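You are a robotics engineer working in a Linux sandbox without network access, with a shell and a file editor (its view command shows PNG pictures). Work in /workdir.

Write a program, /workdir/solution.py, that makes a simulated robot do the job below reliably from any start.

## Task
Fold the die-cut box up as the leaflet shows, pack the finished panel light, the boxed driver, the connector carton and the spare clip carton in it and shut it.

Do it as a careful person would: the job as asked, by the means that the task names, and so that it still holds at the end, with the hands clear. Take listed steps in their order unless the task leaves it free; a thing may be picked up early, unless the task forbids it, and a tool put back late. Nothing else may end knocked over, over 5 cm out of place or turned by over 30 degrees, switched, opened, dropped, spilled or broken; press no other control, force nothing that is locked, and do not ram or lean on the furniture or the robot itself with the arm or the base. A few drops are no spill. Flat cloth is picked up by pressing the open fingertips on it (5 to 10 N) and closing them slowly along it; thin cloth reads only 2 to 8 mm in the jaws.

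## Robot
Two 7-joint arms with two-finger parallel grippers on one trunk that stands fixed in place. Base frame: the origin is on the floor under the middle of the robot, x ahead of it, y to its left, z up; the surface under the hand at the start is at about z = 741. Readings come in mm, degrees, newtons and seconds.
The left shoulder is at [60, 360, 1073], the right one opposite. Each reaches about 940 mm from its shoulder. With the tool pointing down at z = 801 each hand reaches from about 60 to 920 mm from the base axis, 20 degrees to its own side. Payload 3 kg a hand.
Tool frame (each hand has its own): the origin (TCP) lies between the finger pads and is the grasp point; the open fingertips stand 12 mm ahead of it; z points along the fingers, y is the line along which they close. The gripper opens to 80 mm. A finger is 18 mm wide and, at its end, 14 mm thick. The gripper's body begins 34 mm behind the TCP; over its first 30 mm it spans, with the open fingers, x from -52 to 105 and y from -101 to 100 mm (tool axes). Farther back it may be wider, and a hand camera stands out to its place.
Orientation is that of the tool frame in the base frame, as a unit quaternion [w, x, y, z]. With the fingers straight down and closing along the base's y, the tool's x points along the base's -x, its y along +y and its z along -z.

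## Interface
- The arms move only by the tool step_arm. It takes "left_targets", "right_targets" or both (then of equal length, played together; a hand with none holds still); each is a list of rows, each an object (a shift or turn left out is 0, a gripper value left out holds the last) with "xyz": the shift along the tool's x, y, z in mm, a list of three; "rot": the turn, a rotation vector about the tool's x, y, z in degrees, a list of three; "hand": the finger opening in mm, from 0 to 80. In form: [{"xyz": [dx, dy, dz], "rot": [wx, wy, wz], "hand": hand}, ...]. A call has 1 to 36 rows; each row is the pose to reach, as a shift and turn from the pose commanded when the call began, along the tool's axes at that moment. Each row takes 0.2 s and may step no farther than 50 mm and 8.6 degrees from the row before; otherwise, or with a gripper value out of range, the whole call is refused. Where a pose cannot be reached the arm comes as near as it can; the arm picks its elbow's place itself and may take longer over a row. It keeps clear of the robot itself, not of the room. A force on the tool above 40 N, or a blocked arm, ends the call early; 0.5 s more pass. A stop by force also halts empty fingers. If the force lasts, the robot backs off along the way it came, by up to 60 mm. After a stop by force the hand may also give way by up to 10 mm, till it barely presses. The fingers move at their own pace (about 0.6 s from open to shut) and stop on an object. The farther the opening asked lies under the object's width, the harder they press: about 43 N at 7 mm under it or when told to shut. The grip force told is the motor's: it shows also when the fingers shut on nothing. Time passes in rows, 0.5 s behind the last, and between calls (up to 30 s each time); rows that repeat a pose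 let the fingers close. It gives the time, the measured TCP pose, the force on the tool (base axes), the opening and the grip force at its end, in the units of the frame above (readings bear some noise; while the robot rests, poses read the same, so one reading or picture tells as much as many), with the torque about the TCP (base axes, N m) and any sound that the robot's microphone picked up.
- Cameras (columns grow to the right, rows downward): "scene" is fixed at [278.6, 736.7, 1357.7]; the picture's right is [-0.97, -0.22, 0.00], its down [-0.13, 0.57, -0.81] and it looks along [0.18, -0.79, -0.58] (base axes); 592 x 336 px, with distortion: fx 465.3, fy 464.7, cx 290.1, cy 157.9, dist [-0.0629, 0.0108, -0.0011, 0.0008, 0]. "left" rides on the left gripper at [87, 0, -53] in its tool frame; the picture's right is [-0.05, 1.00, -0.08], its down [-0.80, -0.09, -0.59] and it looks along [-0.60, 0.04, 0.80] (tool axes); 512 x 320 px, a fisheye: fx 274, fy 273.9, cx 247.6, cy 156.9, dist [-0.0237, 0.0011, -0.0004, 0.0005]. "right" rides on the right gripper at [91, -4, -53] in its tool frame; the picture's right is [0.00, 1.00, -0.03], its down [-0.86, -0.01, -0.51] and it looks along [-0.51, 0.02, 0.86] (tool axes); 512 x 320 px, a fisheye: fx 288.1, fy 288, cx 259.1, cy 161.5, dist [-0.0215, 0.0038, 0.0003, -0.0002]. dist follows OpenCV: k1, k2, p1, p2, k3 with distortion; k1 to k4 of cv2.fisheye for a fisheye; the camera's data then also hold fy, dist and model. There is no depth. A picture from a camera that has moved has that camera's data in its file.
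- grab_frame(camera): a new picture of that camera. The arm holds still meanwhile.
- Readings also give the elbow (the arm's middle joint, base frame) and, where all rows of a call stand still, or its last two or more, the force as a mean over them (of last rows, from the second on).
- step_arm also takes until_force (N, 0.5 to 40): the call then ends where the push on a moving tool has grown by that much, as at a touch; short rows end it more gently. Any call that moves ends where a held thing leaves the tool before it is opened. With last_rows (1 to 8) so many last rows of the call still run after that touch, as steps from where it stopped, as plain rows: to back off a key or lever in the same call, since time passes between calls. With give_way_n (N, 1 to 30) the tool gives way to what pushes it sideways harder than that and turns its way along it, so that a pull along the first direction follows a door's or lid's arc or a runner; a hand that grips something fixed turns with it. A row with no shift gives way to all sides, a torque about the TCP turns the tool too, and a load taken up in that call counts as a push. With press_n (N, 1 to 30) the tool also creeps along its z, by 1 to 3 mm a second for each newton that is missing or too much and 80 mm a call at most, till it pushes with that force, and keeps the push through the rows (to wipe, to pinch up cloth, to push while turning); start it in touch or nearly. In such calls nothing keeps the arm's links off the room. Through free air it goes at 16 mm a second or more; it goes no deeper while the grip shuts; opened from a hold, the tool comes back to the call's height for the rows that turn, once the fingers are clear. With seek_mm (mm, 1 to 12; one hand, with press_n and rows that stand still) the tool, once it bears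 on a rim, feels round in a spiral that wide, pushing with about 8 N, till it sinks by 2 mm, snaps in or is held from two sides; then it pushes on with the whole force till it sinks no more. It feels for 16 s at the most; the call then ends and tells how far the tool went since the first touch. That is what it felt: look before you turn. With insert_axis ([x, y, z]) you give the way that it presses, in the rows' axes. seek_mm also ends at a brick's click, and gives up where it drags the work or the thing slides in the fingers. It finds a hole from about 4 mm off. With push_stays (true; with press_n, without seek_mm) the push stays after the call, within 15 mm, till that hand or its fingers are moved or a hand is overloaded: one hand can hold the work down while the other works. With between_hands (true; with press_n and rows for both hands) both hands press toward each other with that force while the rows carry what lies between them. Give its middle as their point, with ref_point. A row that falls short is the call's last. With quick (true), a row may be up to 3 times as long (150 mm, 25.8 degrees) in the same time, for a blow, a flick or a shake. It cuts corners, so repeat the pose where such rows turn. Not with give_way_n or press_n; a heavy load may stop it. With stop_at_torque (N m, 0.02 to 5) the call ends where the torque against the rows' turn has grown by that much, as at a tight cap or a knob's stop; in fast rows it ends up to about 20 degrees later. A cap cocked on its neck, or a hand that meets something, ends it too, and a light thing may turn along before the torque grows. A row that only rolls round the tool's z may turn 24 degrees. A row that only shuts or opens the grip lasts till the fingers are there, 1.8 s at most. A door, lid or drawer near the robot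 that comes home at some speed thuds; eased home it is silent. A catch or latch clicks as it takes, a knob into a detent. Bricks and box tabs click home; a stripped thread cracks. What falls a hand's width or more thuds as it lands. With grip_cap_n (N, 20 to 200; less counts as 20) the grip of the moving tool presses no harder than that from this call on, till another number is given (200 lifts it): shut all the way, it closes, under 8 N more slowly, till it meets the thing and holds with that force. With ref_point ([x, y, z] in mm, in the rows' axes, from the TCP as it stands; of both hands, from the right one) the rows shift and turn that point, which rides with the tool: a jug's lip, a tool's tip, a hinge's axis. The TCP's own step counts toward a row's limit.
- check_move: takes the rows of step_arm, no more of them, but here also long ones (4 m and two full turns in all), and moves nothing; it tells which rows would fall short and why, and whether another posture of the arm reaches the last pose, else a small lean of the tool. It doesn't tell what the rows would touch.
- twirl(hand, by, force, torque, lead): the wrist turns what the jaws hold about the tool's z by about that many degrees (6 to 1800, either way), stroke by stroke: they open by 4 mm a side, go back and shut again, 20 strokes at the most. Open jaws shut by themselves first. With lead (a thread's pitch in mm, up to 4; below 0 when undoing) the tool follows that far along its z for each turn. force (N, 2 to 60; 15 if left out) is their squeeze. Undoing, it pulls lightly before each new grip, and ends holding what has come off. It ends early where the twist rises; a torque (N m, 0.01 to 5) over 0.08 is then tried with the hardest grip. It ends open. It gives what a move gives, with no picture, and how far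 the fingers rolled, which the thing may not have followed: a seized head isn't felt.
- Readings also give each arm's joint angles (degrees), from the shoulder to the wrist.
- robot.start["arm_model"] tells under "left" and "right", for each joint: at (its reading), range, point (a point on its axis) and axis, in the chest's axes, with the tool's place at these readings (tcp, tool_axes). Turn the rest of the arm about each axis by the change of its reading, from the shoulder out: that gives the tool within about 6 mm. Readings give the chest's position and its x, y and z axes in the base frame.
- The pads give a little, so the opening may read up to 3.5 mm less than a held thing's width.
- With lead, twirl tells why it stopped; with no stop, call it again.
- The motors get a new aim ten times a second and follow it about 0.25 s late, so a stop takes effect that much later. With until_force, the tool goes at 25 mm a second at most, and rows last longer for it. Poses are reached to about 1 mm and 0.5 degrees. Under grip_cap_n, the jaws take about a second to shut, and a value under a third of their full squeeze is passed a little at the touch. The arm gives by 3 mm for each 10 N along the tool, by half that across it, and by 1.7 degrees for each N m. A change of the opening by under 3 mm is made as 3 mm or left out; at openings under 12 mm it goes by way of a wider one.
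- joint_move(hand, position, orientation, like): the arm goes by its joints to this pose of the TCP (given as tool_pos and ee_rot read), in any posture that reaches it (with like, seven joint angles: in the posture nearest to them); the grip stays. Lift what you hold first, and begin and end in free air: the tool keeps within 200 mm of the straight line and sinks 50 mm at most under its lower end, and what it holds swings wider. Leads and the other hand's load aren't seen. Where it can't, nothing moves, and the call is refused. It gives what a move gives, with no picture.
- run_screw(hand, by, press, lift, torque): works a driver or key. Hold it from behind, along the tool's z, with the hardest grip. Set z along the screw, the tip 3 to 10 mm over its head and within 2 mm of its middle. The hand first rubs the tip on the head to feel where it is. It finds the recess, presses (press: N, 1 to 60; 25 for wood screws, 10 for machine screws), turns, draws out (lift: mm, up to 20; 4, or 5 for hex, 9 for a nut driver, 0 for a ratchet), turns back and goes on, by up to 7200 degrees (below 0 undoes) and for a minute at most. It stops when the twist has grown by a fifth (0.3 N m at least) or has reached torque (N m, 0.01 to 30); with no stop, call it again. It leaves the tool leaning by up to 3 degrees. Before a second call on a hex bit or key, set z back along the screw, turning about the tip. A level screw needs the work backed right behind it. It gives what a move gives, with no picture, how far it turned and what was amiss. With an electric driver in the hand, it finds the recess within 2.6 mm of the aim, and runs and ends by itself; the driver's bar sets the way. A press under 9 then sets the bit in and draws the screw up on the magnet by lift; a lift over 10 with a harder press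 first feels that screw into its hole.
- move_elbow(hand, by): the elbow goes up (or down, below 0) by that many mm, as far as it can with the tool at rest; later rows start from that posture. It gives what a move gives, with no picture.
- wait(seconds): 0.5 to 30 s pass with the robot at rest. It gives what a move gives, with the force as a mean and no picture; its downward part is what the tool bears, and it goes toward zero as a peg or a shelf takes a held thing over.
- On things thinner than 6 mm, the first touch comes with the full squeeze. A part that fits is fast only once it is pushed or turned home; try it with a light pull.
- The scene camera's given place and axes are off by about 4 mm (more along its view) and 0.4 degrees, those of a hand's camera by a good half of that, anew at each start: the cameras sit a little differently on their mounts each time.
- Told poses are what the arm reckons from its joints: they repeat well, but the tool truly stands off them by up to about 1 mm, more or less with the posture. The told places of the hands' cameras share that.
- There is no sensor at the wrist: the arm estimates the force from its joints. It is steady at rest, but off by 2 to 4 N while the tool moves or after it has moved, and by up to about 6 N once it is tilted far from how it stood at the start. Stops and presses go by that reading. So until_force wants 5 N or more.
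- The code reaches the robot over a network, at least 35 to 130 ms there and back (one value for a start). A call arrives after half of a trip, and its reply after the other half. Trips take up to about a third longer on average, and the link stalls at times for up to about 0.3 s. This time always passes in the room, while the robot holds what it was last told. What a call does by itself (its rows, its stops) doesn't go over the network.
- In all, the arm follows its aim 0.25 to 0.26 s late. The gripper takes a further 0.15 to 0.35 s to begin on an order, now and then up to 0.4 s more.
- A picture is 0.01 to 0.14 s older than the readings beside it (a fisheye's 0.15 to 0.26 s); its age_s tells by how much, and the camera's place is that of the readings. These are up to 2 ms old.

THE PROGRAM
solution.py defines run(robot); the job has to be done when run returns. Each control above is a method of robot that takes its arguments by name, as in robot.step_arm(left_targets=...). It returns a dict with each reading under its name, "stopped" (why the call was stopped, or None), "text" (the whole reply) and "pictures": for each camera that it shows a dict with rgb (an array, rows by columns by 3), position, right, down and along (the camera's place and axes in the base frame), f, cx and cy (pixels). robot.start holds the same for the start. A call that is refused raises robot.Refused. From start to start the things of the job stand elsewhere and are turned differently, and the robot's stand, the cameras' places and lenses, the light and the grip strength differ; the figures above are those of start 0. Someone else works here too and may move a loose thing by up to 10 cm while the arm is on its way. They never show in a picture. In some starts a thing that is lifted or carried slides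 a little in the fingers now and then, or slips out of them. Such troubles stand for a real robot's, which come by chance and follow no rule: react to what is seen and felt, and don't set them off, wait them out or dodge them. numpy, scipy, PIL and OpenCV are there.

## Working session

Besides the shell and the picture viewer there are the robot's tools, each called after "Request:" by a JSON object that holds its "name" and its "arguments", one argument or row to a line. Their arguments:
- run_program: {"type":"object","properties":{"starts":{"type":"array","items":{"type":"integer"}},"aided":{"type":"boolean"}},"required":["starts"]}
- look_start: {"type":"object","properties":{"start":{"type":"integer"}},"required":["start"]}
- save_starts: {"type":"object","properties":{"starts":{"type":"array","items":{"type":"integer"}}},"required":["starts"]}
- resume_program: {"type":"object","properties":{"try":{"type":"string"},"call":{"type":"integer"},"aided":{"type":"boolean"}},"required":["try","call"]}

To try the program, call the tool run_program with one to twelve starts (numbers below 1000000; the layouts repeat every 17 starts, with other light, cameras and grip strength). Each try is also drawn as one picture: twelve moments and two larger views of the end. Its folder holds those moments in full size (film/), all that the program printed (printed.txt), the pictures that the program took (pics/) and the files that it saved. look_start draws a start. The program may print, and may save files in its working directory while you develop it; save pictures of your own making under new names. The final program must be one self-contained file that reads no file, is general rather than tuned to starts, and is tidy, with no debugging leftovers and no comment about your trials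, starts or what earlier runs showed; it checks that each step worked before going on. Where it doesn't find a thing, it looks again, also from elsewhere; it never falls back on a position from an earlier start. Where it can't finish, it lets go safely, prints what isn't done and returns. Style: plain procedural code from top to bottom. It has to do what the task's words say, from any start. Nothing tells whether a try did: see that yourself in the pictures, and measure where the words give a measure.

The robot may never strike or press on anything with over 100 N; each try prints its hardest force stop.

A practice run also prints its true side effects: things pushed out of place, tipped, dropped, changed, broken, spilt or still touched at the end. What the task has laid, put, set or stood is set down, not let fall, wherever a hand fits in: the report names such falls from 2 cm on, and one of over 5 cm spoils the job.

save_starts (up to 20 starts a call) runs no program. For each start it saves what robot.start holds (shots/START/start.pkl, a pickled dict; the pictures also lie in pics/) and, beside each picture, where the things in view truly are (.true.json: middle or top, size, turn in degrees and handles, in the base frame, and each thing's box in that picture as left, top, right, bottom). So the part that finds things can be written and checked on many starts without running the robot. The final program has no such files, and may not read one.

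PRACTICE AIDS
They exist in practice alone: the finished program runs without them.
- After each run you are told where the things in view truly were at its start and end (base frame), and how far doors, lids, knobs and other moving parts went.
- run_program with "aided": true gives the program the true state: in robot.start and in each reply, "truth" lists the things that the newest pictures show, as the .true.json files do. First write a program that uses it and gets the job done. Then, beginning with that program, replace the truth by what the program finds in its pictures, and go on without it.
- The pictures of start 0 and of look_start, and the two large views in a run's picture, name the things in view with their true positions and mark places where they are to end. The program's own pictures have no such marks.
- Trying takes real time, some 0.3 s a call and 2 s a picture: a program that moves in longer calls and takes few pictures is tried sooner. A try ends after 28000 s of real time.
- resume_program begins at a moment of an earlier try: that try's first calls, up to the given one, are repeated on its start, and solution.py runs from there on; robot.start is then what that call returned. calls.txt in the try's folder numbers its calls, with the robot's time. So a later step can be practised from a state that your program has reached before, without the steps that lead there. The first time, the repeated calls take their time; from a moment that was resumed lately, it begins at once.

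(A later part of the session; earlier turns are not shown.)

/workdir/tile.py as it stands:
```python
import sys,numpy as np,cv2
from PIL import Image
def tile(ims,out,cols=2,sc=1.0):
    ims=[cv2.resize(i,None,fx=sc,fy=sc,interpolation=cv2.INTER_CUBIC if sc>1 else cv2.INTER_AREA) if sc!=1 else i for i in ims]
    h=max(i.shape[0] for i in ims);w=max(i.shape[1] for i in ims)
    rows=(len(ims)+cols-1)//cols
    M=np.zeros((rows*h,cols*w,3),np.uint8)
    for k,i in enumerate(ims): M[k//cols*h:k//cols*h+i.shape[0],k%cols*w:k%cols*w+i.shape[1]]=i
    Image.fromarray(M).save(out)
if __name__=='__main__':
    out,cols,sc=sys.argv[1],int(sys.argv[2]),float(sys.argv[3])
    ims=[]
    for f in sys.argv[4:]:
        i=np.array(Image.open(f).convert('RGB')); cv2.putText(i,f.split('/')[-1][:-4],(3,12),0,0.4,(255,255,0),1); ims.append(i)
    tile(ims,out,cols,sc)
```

View /workdir/v/a.png

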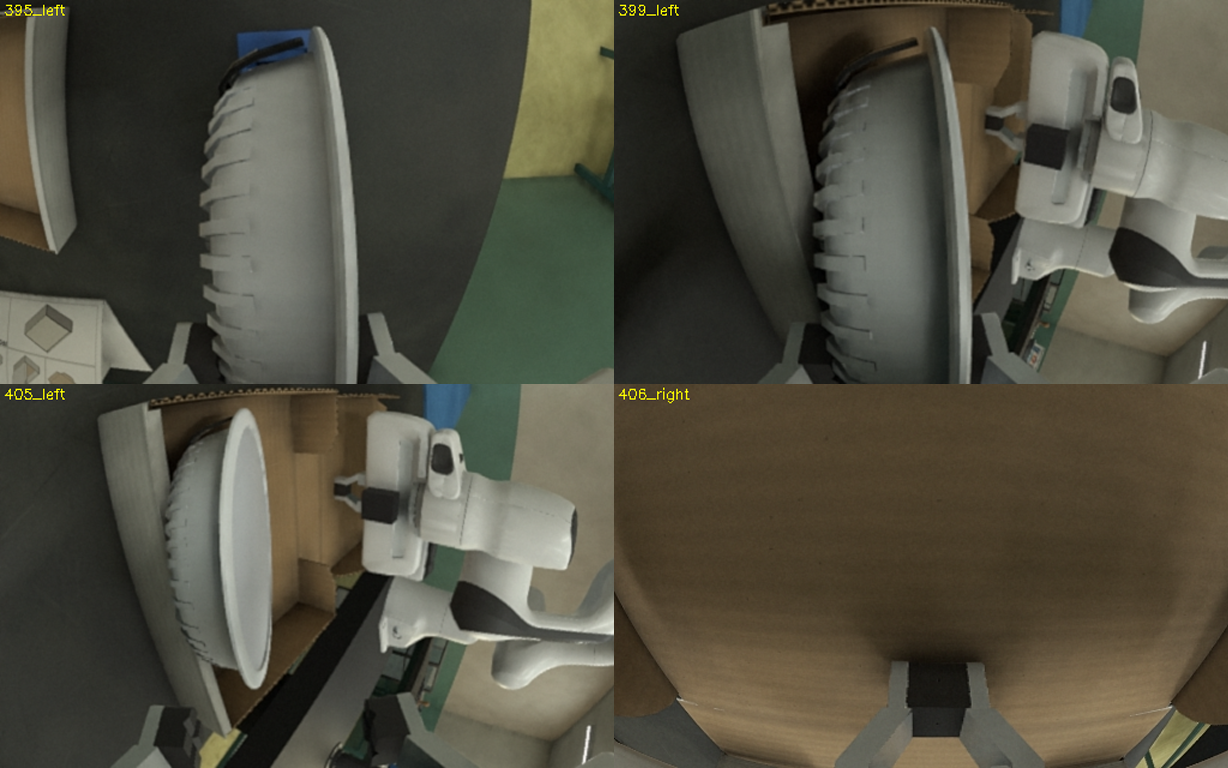

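```bash
cd /workdir && ls && cat lib1.py
```

```text
L.sh
cam.py
f1.py
f2.py
f3.py
f4.py
kin.py
lib0.py
lib1.py
m.py
m_full.py
mont.py
opt.py
pics
runs
shots
solution.py
start0
t1.py
t2.py
tile.py
tr.py
v
import numpy as np, cv2, pickle
from scipy.spatial.transform import Rotation as Rot

S = {'cmd': {}}
np.set_printoptions(suppress=True, precision=1)
def print(*a):
    with open('log.txt', 'a') as f: f.write(' '.join(map(str, a)) + '\n')
HANDS = ('left', 'right')
Z = np.array([0, 0, 1.0])
def quat_R(q):
    return Rot.from_quat([q[1], q[2], q[3], q[0]]).as_matrix()
def R_quat(R):
    q = Rot.from_matrix(R).as_quat()
    return [float(q[3]), float(q[0]), float(q[1]), float(q[2])]
def unit(v):
    v = np.asarray(v, float); return v / np.linalg.norm(v)
def rot(axis, deg):
    return Rot.from_rotvec(unit(axis) * np.radians(deg)).as_matrix()
def frame(z, x):
    z = unit(z); x = np.asarray(x, float); x = unit(x - z * (x @ z))
    return np.column_stack([x, np.cross(z, x), z])
def pose(h):
    r = S['r']; return np.array(r[h + '_tool_pos'], float), quat_R(r[h + '_ee_rot'])
def force(h):
    return np.array(S['r'][h + '_ft_force'], float)
def init(robot):
    S['robot'] = robot
    S['r'] = robot.start if 'left_tool_pos' in robot.start else robot.wait(seconds=0.5)
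    for h in HANDS: S['cmd'][h] = pose(h)
FLIP = np.diag([1.0, -1, -1])
def angles(h, R):
    """(camera azimuth, lean x, lean y) of a tool orientation, degrees"""
    up = -R[:, 2]
    n = np.hypot(up[0], up[1])
    lean = up[:2] / max(n, 1e-9) * np.degrees(np.arctan2(n, up[2]))
    x = Rot.from_rotvec([lean[1], -lean[0], 0], degrees=True).apply(R[:, 0])
    mid = 110 if h == 'left' else 250
    return np.array([(np.degrees(np.arctan2(x[1], x[0])) - mid + 180) % 360 - 180 + mid, *lean])
def orient(az, lx=0, ly=0):
    return Rot.from_rotvec([-ly, lx, 0], degrees=True).as_matrix() @ rot(Z, az) @ FLIP
def T(az, lu=0, lv=0):
    return S['B'][1] @ orient(az, lu, lv)
def move(left=None, right=None, step=40, turn=8, quiet=False, free=False, **kw):
    """ways: lists of (p, R[, hand]) of equal length"""
    ways = {h: w for h, w in (('left', left), ('right', right)) if w}
    cur = {h: S['cmd'][h] for h in ways}
    dense = {h: [] for h in ways}
    for i in range(len(next(iter(ways.values())))):
        n = 1
        for h, w in ways.items():
            n = max(n, np.linalg.norm(w[i][0] - cur[h][0]) / step, np.linalg.norm(angles(h, w[i][1]) - angles(h, cur[h][1])) / turn)
        n = int(np.ceil(n - 1e-6))
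        while True:
            part = {}
            for h, w in ways.items():
                p0, a0, a1 = cur[h][0], angles(h, cur[h][1]), angles(h, w[i][1])
                part[h] = [(p0 + (w[i][0] - p0) * k / n, orient(*(a0 + (a1 - a0) * k / n)), w[i][2] if len(w[i]) > 2 else None) for k in range(n + 1)]
            if all(Rot.from_matrix(a[1].T @ b[1]).magnitude() < np.radians(8.4) for q in part.values() for a, b in zip(q, q[1:])): break
            n += 1
        for h in ways:
            dense[h] += part[h][1:]; cur[h] = part[h][-1][:2]
    N = len(next(iter(dense.values())))
    for a in range(0, N, 36):
        args = {}
        for h in ways:
            p0, R0 = S['cmd'][h]; rows = []
            for p, R, g in dense[h][a:a + 36]:
                row = {'xyz': (R0.T @ (p - p0)).tolist(), 'rot': Rot.from_matrix(R0.T @ R).as_rotvec(degrees=True).tolist()}
                if g is not None: row['hand'] = float(g)
                rows.append(row)
            args[h + '_targets'] = rows
            S['cmd'][h] = (p, R)
        S['r'] = r = S['robot'].step_arm(**args, **kw); S['n'] = S.get('n', 0) + 1
        for h in ways:
            p1, R1 = pose(h); p, R = S['cmd'][h]
            if not quiet: print(f"#{S['n']} {r['time_s']:.0f}s", h[0], np.round(tobox(p1), 1).tolist(), 'e', np.round(S['B'][1].T @ (p1 - p), 1).tolist(), round(np.degrees(Rot.from_matrix(R1.T @ R).magnitude()), 1), 'F', np.round(S['B'][1].T @ force(h)).astype(int).tolist(), 'w', r[h + '_grip_width'], round(r[h + '_grasp_force']), 'o', np.round(S['B'][1].T @ force('left' if h == 'right' else 'right')).astype(int).tolist(), '' if not r['stopped'] else 'touch' if 'changed by' in r['stopped'] else 'STOP ' + r['stopped'][8:90])
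            if (free and a + 36 >= N) or r['stopped'] or 'press_n' in kw or 'give_way_n' in kw or np.linalg.norm(p1 - p) > 16: S['cmd'][h] = pose(h)
        extra = [l for l in r['text'].split('\n') if not l.startswith(('left_', 'right_', 'time_s', 'chest', 'left joints allow', 'right joints allow', 'stopped in', 'stops so far'))]
        if extra and quiet != 2: print('   TEXT', [e.replace('hand out of reach, approached as far as the arm can', 'OOR') for e in extra])
        r['short'] = 'out of reach' in r['text']
        if r['short']:
            for h in ways: S['cmd'][h] = pose(h)
        if r['stopped'] or r['short']: break
    return r
def go(h, way, **kw):
    return move(**{h: way}, **kw)
def tobox(p):
    return S['B'][1].T @ (p - S['B'][0])
def P(u, v, z):
    return S['B'][0] + S['B'][1] @ np.array([u, v, z], float)
def D(u, v, z):
    return S['B'][1] @ np.array([u, v, z], float)
def truth(cams=('scene',), setbox=False, tag='', quiet=False):
    TT = {}
    for c in cams:
        S['n'] = S.get('n', 0) + 1
        for t in S['robot'].grab_frame(camera=c).get('truth', []): TT[t['name']] = t
    short = lambda n: ''.join(w[0] if w in ('left', 'right') else w[:2].title() for w in n[12:].split())
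    if not quiet: print(f"#{S['n']} TRUTH", tag, ' '.join(sorted(f"{short(n)}={t['now']:.0f}" for n, t in TT.items() if 'now' in t and n.startswith('die') and abs(t['now'])>1.5)), [(t['centre'], t['yaw'], t['tilt']) for n, t in TT.items() if n == 'die-cut box'])
    if setbox and 'die-cut box' in TT: setB(TT)
    return TT
def setB(TT):
    b = TT['die-cut box']; c = np.array(b['centre']); c[2] = S.get('zt', b['foot_top_z'][0])
    S['B'] = (c, rot(Z, b['yaw'] - 180))
def cam_mount(h):
    if ('mount', h) not in S:
        p, R = pose(h); c = S['robot'].grab_frame(camera=h)['pictures'][h]
        u, _, vt = np.linalg.svd(R.T @ np.column_stack([c['right'], c['down'], c['along']]))
        S['mount', h] = R.T @ (c['position'] - p), u @ vt
    return S['mount', h]
def view(h, eye, at, down):
    cp, cR = cam_mount(h)
    z = unit(np.array(at, float) - eye); y = np.array(down, float); y = unit(y - z * (y @ z))
    R = np.column_stack([np.cross(y, z), y, z]) @ cR.T
    return np.array(eye) - R @ cp, R
def st(h):
    p, R = pose(h); print('    ', h, np.round(tobox(p), 1), 'F', np.round(S['B'][1].T @ force(h), 1))
```

```bash
cd /workdir && cat f1.py f2.py
```

```text
PARK = {'left': (np.array([480, 300, 1030.0]), orient(120)), 'right': (np.array([480, -300, 1030.0]), orient(240))}
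EDGES = {552: 300, 594: 330, 450: 290, 662: 470, 590: 400, 608: 430, 651: 450, 545: 370, 607: 415, 674: 440, 535: 385, 569: 335, 546: 350, 561: 353, 679: 485, 572: 440, 643: 460}
def rise(h, z):
    p, R = S['cmd'][h]
    return np.array([p[0], p[1], max(p[2], S['B'][0][2] + z)]), R
def park(h):
    go(h, [rise(h, 230), PARK[h]], free=True, quiet=True)
def elbow(h, q3):
    q = S['r'][h + '_joint angles']
    if abs(q[2] - q3) > 12:
        p, R = S['cmd'][h]
        s = SIDE[h]
        q1 = np.degrees(np.arctan2(360 - s * p[1], p[0] - 60)) - 0.75 * q3
        like = [q1, abs(q[1]), q3, q[3], -0.8 * q3, q[5], s * (angles(h, R)[0] - 180) + q1 + 1.3 * q3]
        try: S['r'] = S['robot'].joint_move(hand=h, position=p.tolist(), orientation=R_quat(R), like=[float(a) for a in like]); S['n'] += 1
        except S['robot'].Refused as e: print(e)
        S['cmd'][h] = pose(h)
        print('elbow', h, q[2], S['r'][h + '_joint angles'][2])
SIDE = {'left': 1, 'right': -1}
def aside(h):
    S['cmd'][h] = pose(h)
    p, R = rise(h, 100)
    u, v, z = tobox(p)
    s = SIDE[h]
    go(h, [(p + D(0, 15 * s, 0), R), (P(u, s * max(s * v, 135), z + 20), R)], free=True, quiet=True)
    elbow(h, 0)
    go(h, [(P(np.clip(u, 0, 60), s * max(s * v, 230), 235), R)], free=True, quiet=True)
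def hover(h, p, R, w, z=100, q3=None):
    up = rise(h, z)
    u, v, _ = tobox(p)
    s = SIDE[h]
    way = [up + (w,)]
    if tobox(up[0])[2] > 200: way.append((P(u, s * max(s * v, 135), z + 30), R, w))
    way.append((P(u, v, z), R, w))
    if q3 is not None:
        go(h, way, free=True, quiet=True); elbow(h, q3); way = []
    return go(h, way + [(p, R, w)], free=True, quiet=True)
def touch(h, u, v, R, w=0, q3=None):
    cs = [R @ [x, y, 12.4] for x in (-9, 9) for y in (-w / 2 - 14, w / 2 + 14)]
    low = Z * min(c[2] for c in cs)
    hover(h, P(u, v, 9) - low, R, w, q3=q3)
    S['f0'] = force(h)
    go(h, [(P(u, v, -4) - low, R, w)], until_force=5, step=1.5, quiet=True)
def hold(h, u, v, R, F=19, w=0, q3=None):
    touch(h, u, v, R, w, q3=q3)
    S['hold'] = h, F, S['f0'], S['cmd'][h]
    go(h, [S['cmd'][h]] * 10, press_n=float(F - S['f0'] @ R[:, 2]), push_stays=True)
def rehold():
    h, F, f0, (p, R) = S['hold']
    if (force(h) - f0)[2] < 0.6 * F:
        S['cmd'][h] = pose(h)
        go(h, [(p + Z * 5, R)], step=4, quiet=True)
        go(h, [(p - Z * 6, R)], until_force=5, step=1.5, quiet=True)
        go(h, [S['cmd'][h]] * 10, press_n=float(F - f0 @ R[:, 2]), push_stays=True)
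def drag(c, yaw):
    touch('left', 40, 70, T(180))
    touch('right', 60, -190, T(180))
    o, Q = S['B']
    turn = yaw - np.degrees(np.arctan2(Q[1, 0], Q[0, 0]))
    shift = np.array([c[0] - o[0], c[1] - o[1], 0])
    ways = {}
    for h in HANDS:
        p, R = S['cmd'][h]
        ways[h] = [(p - Z * k, R) for k in (1, 2, 3, 4)] + [(o + shift * t + rot(Z, turn * t) @ (p - o) - Z * 4, rot(Z, turn * t) @ R) for t in np.linspace(0, 1, 6)[1:]]
    move(**ways, step=8, turn=2)
    move(left=[rise('left', 120)], right=[rise('right', 120)], free=True, quiet=True)
    truth(('left', 'right'), setbox=True)

def edge_lift(h, edge, out, radius, R0, q3, first, path, back, w=60, load=6.3):
    out = D(*out, 0)
    R0 = rot(np.cross(out, Z), -3) @ R0
    side = np.sign(R0[:, 1] @ out)
    e = P(*edge, 0)
    def at(x, z, g=w, lean=0):
        R = rot(D(-1, 0, 0), lean) @ R0
        return e - out * x + Z * z - R @ [0, g / 2 * side, 12.4], R, g
    hover(h, *at(-6, 7), 90, q3)
    if go(h, [at(-6, -4)], until_force=5, step=1.5, quiet=True)['stopped']:
        e[2] += pose(h)[0][2] - at(0, 0)[0][2]
    d = 6
    for attempt in range(6):
        rehold()
        way = [at(-6, -0.7)]
        for i in range(6):
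            r = go(h, way + [at(d, -0.7)], step=1.4); way = []
            if r[h + '_grasp_force'] > load or r['stopped'] or force(h) @ out > 25: break
            d += min(4, (load + 0.9 - r[h + '_grasp_force']) * 1.6)
        if not r['stopped']:
            r = go(h, [at(d + radius - np.sqrt(radius ** 2 - z ** 2), z) for z in (0.5, 2, 4, 6, 8, 10, 12, 14, 16, 18, 20, 22, 25)] + [at(d - 3 + x, z) for x, z in first], step=4)
            if not r['stopped'] and r[h + '_grasp_force'] > 1.2: break
        go(h, [at(-6, 34), at(-6, 6), at(-6, 3), at(-6, 1.5)], step=12, quiet=True)
        d -= 1.5
        load = min(load + 1.5, 10)
    else: raise SystemExit
    go(h, [at(d - 4 + k[0], *k[1:]) for k in path], step=7)
    go(h, [at(d - 4 + k[0], *k[1:]) for k in back], step=10, free=True, quiet=True)
    truth((h,), tag='free', setbox=True)
    rehold()

def sweep_pose(hinge, out, width, R, t):
    c, n = np.cos(np.radians(t)), np.sin(np.radians(t))
    r = width if t < 90 else width - 13
    z = max(1.5 + r * n - 1.5 * c - (13 + 10 * c if t < 90 else 0), 4)
    return P(*hinge, z + 12.4) + D(*out, 0) * (r * c + 1.5 * n + 9), R, 0

def sweep(h, hinge, out, width, R, tops, back=80):
    at = lambda t: sweep_pose(hinge, out, width, R, t)
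    hover(h, at(30)[0], R, 0, 80)
    way = [at(t) for t in np.linspace(30, 80, 6)]
    for top in tops:
        r = go(h, way + [at(t) for t in (95, 108, 120, 128, top - 12, top - 8, top - 5, top - 2, top)])
        way = [at(t) for t in (125, 105, back)]
    truth((h,), tag='held')
    go(h, way + [at(65), (at(65)[0] + Z * 45, R)], quiet=True, free=True)
    truth((h,), tag='free', setbox=True)

def fold_side(s):
    h, o = ('right', 'left') if s > 0 else ('left', 'right')
    if s < 0: hold(o, 45, -30, T(335, 14, -12), q3=30)
    else: hold(o, -40, 25, T(180, -12, 12), q3=5)
    edge_lift(h, (172.8 * s, -10 * s), (s, 0), 53.3, T(180 + 90 * s), 30 if s > 0 else 5, [(14, 32), (24, 38)], [(36, 40, 42, -8 * s), (53, 42, 24, -14 * s)], [(15, 36, 24, -14 * s), (15, 75, 24, -14 * s)])
    sweep(h, (119.5 * s, -25 * s), (s, 0), 53.3, T(180 if s < 0 else 360, 0, -14 * s), np.linspace(147, 154, 6) + 2 * s)
    aside(h); aside(o)

def fold_ear(s, t):
    h = 'left' if t > 0 else 'right'
    R = T(180 - 90 * t, 3 * s, 0)
    hinge = P(119.5 * s, 94.3 * t, 1.5)
    def at(a, w):
        Q = rot(-R[:, 2], a * s * t)
        return hinge - R[:, 2] * 40 + Q @ D(0, 38 * t, 0), Q @ R, w
    hover(h, at(0, 0)[0] + D(6 * s, 0, 0), R, 56, 95)
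    go(h, [at(0, 20), at(0, 5)])
    go(h, [at(a, 5) for a in np.linspace(0, 120, 16)])
    go(h, [at(a, 5) for a in np.linspace(120, 64, 8)] + [at(60, 30)] * 3 + [(at(60, 30)[0] + Z * 45, at(60, 30)[1])], quiet=True)
    if t > 0: return truth((h,), tag='free', setbox=True)
    R = T(180 - 90 * t)
    hover(h, P(118 * s, 135 * t, 36), R, 56, 85)
    go(h, [(P(118 * s, 70 * t, 36), R, 56)], step=12, quiet=True)
    go(h, [(P(122 * s, 68 * t, 36), R, 30), (P(122 * s, 68 * t, 36), R, 8)])
    go(h, [(P(120 * s, 70 * t, 36), R, 30), (P(120 * s, 70 * t, 36), R, 50), (P(119 * s, 115 * t, 36), R, 56), (P(119 * s, 115 * t, 95), R, 56)], quiet=True, free=True, step=20)
    truth((h,), tag='free', setbox=True)

def fold_front():
    h = 'left'
    hold('right', 0, -38, T(270, 0, -16), q3=30)
    edge_lift(h, (0, 209), (0, 1), 80, T(180), 20, [(12, 35), (26, 47)], [(42, 53), (52, 54)], [(30, 49), (10, 34), (-8, 34)])
    at = lambda a, w: (P(0, 97.5 + 55 * np.cos(np.radians(a)), 45 + 47 * np.sin(np.radians(a))), T(180, 0, a / 15), w)
    go(h, [(P(0, 176, 48), T(180), 76), (P(0, 176, 26), T(180), 76), (P(0, 160, 30), T(180), 76), at(0, 60), at(0, 36), at(0, 12), at(0, 0), at(0, 0), at(0, 0)], step=6)
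    truth((h,))
    go(h, [at(a, 0) for a in np.linspace(0, 91, 14)])
    truth((h,))
    go(h, [at(a, 0) for a in np.linspace(90, 50, 6)] + [at(50, 40)] * 3 + [(at(50, 40)[0] + Z * 45, T(180))], free=True)
    truth((h,), setbox=True)
    roll_over()

def roll_over():
    h = 'left'
    e = lambda a: np.array([np.cos(np.radians(a)), np.sin(np.radians(a))])
    def at(wall, slope, r, lean, w=None):
        top = np.array([97.5, 1.5]) + 53 * e(wall)
        q = top + 7 * e(wall + min(0.8 * (slope - wall), 90)) + r * e(slope) + 1.5 * e(slope - 90)
        R = T(180, 0, lean)
        if w is not None: return P(0, *q) - R @ [0, -w / 2 - 14, 12.4], R, w
        w = (top + 1.5 * e(wall - 90) - q) @ e(wall - 90) / (e(-lean) @ e(wall - 90))
        return P(0, *q) - R @ [0, -w / 2, 12.4], R, w
    p, R, w = at(42, 72, 45, 5, 30)
    hover(h, p + D(0, 22, 0), R, w, 125)
    go(h, [(p, R, w), at(60, 99, 45, 12, 50), at(74, 125, 45, 18, 60), at(77, 150, 45, 22, 56)], step=10)
    truth((h,))
    go(h, [at(77, 160, 29, 22), at(77, 168, 28, 22)], step=4)
    truth((h,))
    go(h, [at(78, 178, 28, 22)], step=2)
    truth((h,))
    go(h, [at(90, 180, 28, 20)], step=2)
    truth((h,))
    go(h, [at(91, 172, 28, 20)], step=2)
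    truth((h,))
    go(h, [at(90, 184, 28, 20)], step=2)
    truth((h,))
    aside('right')
    for a0, a1 in ((184, 200), (200, 220), (220, 245), (245, 260)):
        r = go(h, [at(90, a, 28, np.interp(a, [184, 240], [20, 0])) for a in np.linspace(a0, a1, 7)[1:]])
        truth((h,))
        if r['stopped']: return
    p, R = P(0, 94, 33), T(180)
    go(h, [(p, R, 12), (p, R, 7), (p, R, 7)])
    truth((h,))
    go(h, [(p, R, 40), (p + Z * 70, R, 40)], free=True)
    truth((h,), setbox=True)
```

```bash
cd /workdir && cat f3.py f4.py m.py m_full.py L.sh; ls runs | tail -20
```

```text
Q3 = {'left': 10, 'right': 38}

def arc(a):
    return np.array([0, -np.cos(np.radians(a)), np.sin(np.radians(a))])

def fold_back():
    h, w = 'right', 40
    z0 = 0
    def at(a, r, dz=0, g=w):
        R = T(180, 0, np.interp(a, [0, 40, 88], [-4, -15, -2]))
        return P(*(np.array([0, -97.5, z0 + dz]) + r * arc(a))) - R @ [0, -g / 2, 12.4], R, g
    hover(h, *at(0, 289, 7), 90, 10)
    if go(h, [at(0, 289, -4)], until_force=5, step=1.5)['stopped']:
        z0 = pose(h)[0][2] - at(0, 289)[0][2]
    d = 3
    for i in range(6):
        r = go(h, [at(0, 282.5 - d, -0.7)], step=1.4)
        if r[h + '_grasp_force'] > 3.5 or r['stopped']: break
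        d += min(4, (4.5 - r[h + '_grasp_force']) * 1.6)
    go(h, [at(a, 282.5 - d) for a in (0.3, 1, 2, 3, 4, 5, 6, 8, 10, 12, 14, 16, 18, 20)])
    truth((h, 'left'))
    go(h, [at(a, np.interp(a, [20, 50, 75], [282.5 - d, 272, 260])) for a in np.linspace(23, 88, 20)])
    truth((h, 'left'))
    go(h, [at(88, 260, 0, g) for g in (28, 16, 3, 0, 0, 0)])
    def held(a, flap):
        lean = a + flap - 90
        return P(*(np.array([0, -97.5, 1.5]) + 238.2 * arc(a) + 34.2 * arc(a + flap))), T(180, 0, lean), 0
    go(h, [held(a, 88 - a) for a in np.linspace(85, 1, 20)])
    truth((h, 'left'))
    go(h, [held(1, f) for f in (95, 103, 110, 115, 118, 110, 90, 70, 90, 110, 118)])
    truth((h, 'left'))
    go(h, [held(1, 80), held(12, 60)])
    p, R, _ = held(12, 60)
    go(h, [(p, R, 30)] * 4 + [(p - R[:, 2] * 130, R, 30)], step=12)
    truth((h, 'left', 'scene'))

def shift_tray(c, yaw):
    h = 'left'
    R = T(90)
    hover(h, P(-120, -40, 42), R, 30, 100)
    go(h, [(P(-120, -40, 42), R, 0)] * 5, grip_cap_n=200)
    S['B'] = np.array([*c, S['B'][0][2]]), rot(Z, yaw)
    go(h, [(P(-120, -40, 42.5), T(90), 0)], step=12, turn=2)
    go(h, [(P(-120, -40, 42.5), T(90), 30)] * 4 + [(P(-120, -40, 100), T(90), 30)], free=True)
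    truth((h,), setbox=True)

def fold_wing(s, top=167):
    h, o = ('right', 'left') if s > 0 else ('left', 'right')
    v = -262
    hold(o, -52 * s, v + 34 * s, T(270 - 90 * s, -16 * s, 13 * s), q3=Q3[o])
    edge_lift(h, (157.5 * s, v), (s, 0), 42.5, T(180 + 90 * s), Q3[h], [(14, 28), (20, 31)], [(28, 32, 46, -9 * s), (36, 32, 32, -18 * s)], [(10, 28, 24, -18 * s), (-10, 45, 24, -18 * s)], load=9.3 if s > 0 else 6)
    R = T(180 if s < 0 else 360, 0, -14 * s)
    at = lambda t: sweep_pose((115 * s, v - 12 * s), (s, 0), 42.5, R, t)
    hover(h, at(20)[0], R, 0, 60)
    go(h, [at(t) for t in np.linspace(20, top - 15, 13)] + [at(t) for t in np.linspace(top - 12, top, 5)])
    truth((h,), tag='held')
    go(h, [at(t) for t in np.linspace(top, 65, 8)] + [(at(65)[0] + Z * 55, R)], quiet=True, free=True)
    truth((h,), tag='free', setbox=True)

def away(h):
    S['cmd'][h] = pose(h)
    p, R = rise(h, 110)
    s = SIDE[h]
    go(h, [(p + D(0, 8 * s, 0), R), (p + D(0, 150 * s, 20), R)], free=True, quiet=True)

def pack_lamp(c, yaw):
    h = 'left'
    hold('right', 0, -190, T(270), 12, q3=10)
    R = orient(180 + yaw)
    g = np.array(c) + Z * 58
    go(h, [rise(h, 260), (g + Z * 90, R, 70), (g, R, 70)], step=25, free=True)
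    f0 = force(h)
    go(h, [(g, R, 0)] * 6, grip_cap_n=200)
    go(h, [(g + Z * 85, R, 0)] + [(g + Z * 85, R, 0)] * 3, step=10)
    print(force(h) - f0, [t for n, t in truth((h,), quiet=True).items() if 'light' in n])
    a = 35
    al, n = np.array([0, np.cos(np.radians(a)), np.sin(np.radians(a))]), np.array([0, -np.sin(np.radians(a)), np.cos(np.radians(a))])
    q = np.array([24, 89.3, 56.8]) + al * (58 - 29) + n * 18
    R = T(0, 0, 90 - a)
    go(h, [(P(24, 120, 235), T(0)), (P(*q) + D(0, -2, 70), R), (P(*q) + D(0, -2, 10), R)])
    go(h, [(P(*q) + D(0, -2, -6), R)], until_force=5, step=1.5)
    lamp('down')
    p = S['cmd'][h][0]
    go(h, [(p, R, w) for w in (36, 38, 42, 46, 50, 54, 54, 54)])
    lamp('open')
    go(h, [(p + D(*al) * 55, R), (p + D(*al) * 55 + Z * 40, R)], step=12)
    lamp('free')

def lamp(tag):
    TT = truth(('left', 'right'), quiet=True)
    t = TT['finished panel light']
    print(tag, tobox(np.array(t['centre'])), t['yaw'], t['tilt'], t['foot_top_z'], TT['die-cut box']['centre'])

def run(robot):
    init(robot)
    S['B'] = (np.array([508, 66, 731.0]), rot(Z, -11))
    S['n'] = 0
    pack_lamp((522, 382, 820), 4)
    truth(('scene',))

def run(robot):
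    init(robot)
    TT = {t['name']: t for t in robot.start['truth']}
    setB(TT)
    edge = EDGES[int(S['B'][0][0])]
    c = max(edge + 125, 480), min(20, TT['finished panel light']['centre'][1] - 345)
    park('left'); park('right')
    for i in range(3):
        drag(c, -9)
        if np.linalg.norm(S['B'][0][:2] - c) < 12 and abs(S['B'][1][1, 0] + 0.15) < 0.05: break
    aside('left')
    fold_side(-1)
    fold_side(1)
    hold('right', 0, -170, T(270), 15, q3=10)
    fold_ear(1, 1); fold_ear(-1, 1)
    hold('left', 0, 140, T(90), 15, q3=5)
    aside('right')
    fold_ear(1, -1); fold_ear(-1, -1)
    aside('left'); aside('right')
    fold_front()
#!/bin/bash
d=$(ls -d runs/* | tail -1); echo $d; tr -d ',' < $d/log.txt | sed -e 's/\.0\([] ]\)/\1/g' | cut -c1-${1:-140}
039_start12
040_start12
041_start12
042_start12
043_start12
044_start12
045_start12
046_start12
047_start12
048_start12
049_start12
050_start12
051_start12
052_start12
053_start12
054_start12
055_start12
056_start12
057_start12
058_start12
```

```bash
cd /workdir && ls runs/058_start12 runs/058_start12/pics runs/058_start12/film; ./L.sh 200; tail -5 runs/058_start12/calls.txt
```

```text
runs/058_start12:
calls.txt
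film
film.png
log.txt
pics
printed.txt
solution.py

runs/058_start12/film:
00_501s.png
01_501s.png
02_530s.png
03_530s.png
04_559s.png
05_559s.png
06_595s.png
07_595s.png
08_603s.png
09_603s.png
10_603s.png
11_603s.png

runs/058_start12/pics:
386_left.json
386_left.png
395_left.json
395_left.png
399_left.json
399_left.png
400_right.json
400_right.png
402_left.json
402_left.png
403_right.json
403_right.png
405_left.json
405_left.png
406_right.json
406_right.png
407_scene.json
407_scene.png
runs/058_start12
elbow right 42.7 10.3
#5 578s r [-0.1 -190.4 15.5] e [0.1 0 -0.1] 0.1 F [-3 -4 15] w 0 21 o [1 -1 0] 
#6 582s l [-46.6 312.6 147.1] e [-0 -0.3 0.1] 0.2 F [0 -1 0] w 70 0 o [-4 -4 15] 
#7 584s l [-46.3 312.9 147.2] e [0.3 0.1 0.2] 0.2 F [-1 -1 3] w 35.6 27 o [-3 -4 15] 
#8 587s l [-46.6 313.2 231.9] e [-0.1 0.3 -0.1] 0.2 F [0 -2 -1] w 35.6 27 o [-3 -5 15] 
[ 0.  -0.9 -1. ] [{'name': 'finished panel light' 'centre': [521 383 905] 'size': [170 170 36] 'yaw': 4 'tilt': 91 'foot_top_z': [819 990]}]
#10 595s l [24.7 100.6 97.1] e [0.7 -0.2 -1.1] 0.5 F [1 -1 -1] w 35.3 27 o [-2 -4 13] 
#11 598s l [24.6 101.4 85.3] e [0.6 0.6 3.1] 0.5 F [1 -1 -2] w 35.3 27 o [-2 -4 12] touch
down [25.4 52.8 53. ] 169 147 [723 846] [508 66 733]
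#14 600s l [24.5 101.3 85.7] e [-0.1 -0 0.4] 0.5 F [1 -1 -2] w 54.5 0 o [-3 -4 13] 
open [25.4 52.8 53. ] 169 147 [723 845] [508 66 733]
#17 603s l [24 145.4 157.4] e [-0.6 -1 0.6] 0.5 F [2 -2 -1] w 54.5 0 o [-4 -5 15] 
free [25.4 52.8 53. ] 169 147 [723 845] [508 66 733]
#20 TRUTH  FrWa=90 InWa=96 WaTo=84 lBaEa=90 lLiWi=86 rBaEa=89 rLiWi=86 [([508 66 733] 169 0)]
343 600.2 s grab_frame
344 602.7 s step_arm
345 602.8 s grab_frame
346 602.8 s grab_frame
347 602.9 s grab_frame
```

```bash
cd /workdir && python tile.py v/a.png 2 1.5 runs/058_start12/pics/405_left.png runs/058_start12/pics/406_right.png runs/058_start12/pics/407_scene.png runs/058_start12/film/11_603s.png
```

```text
(no output)
```

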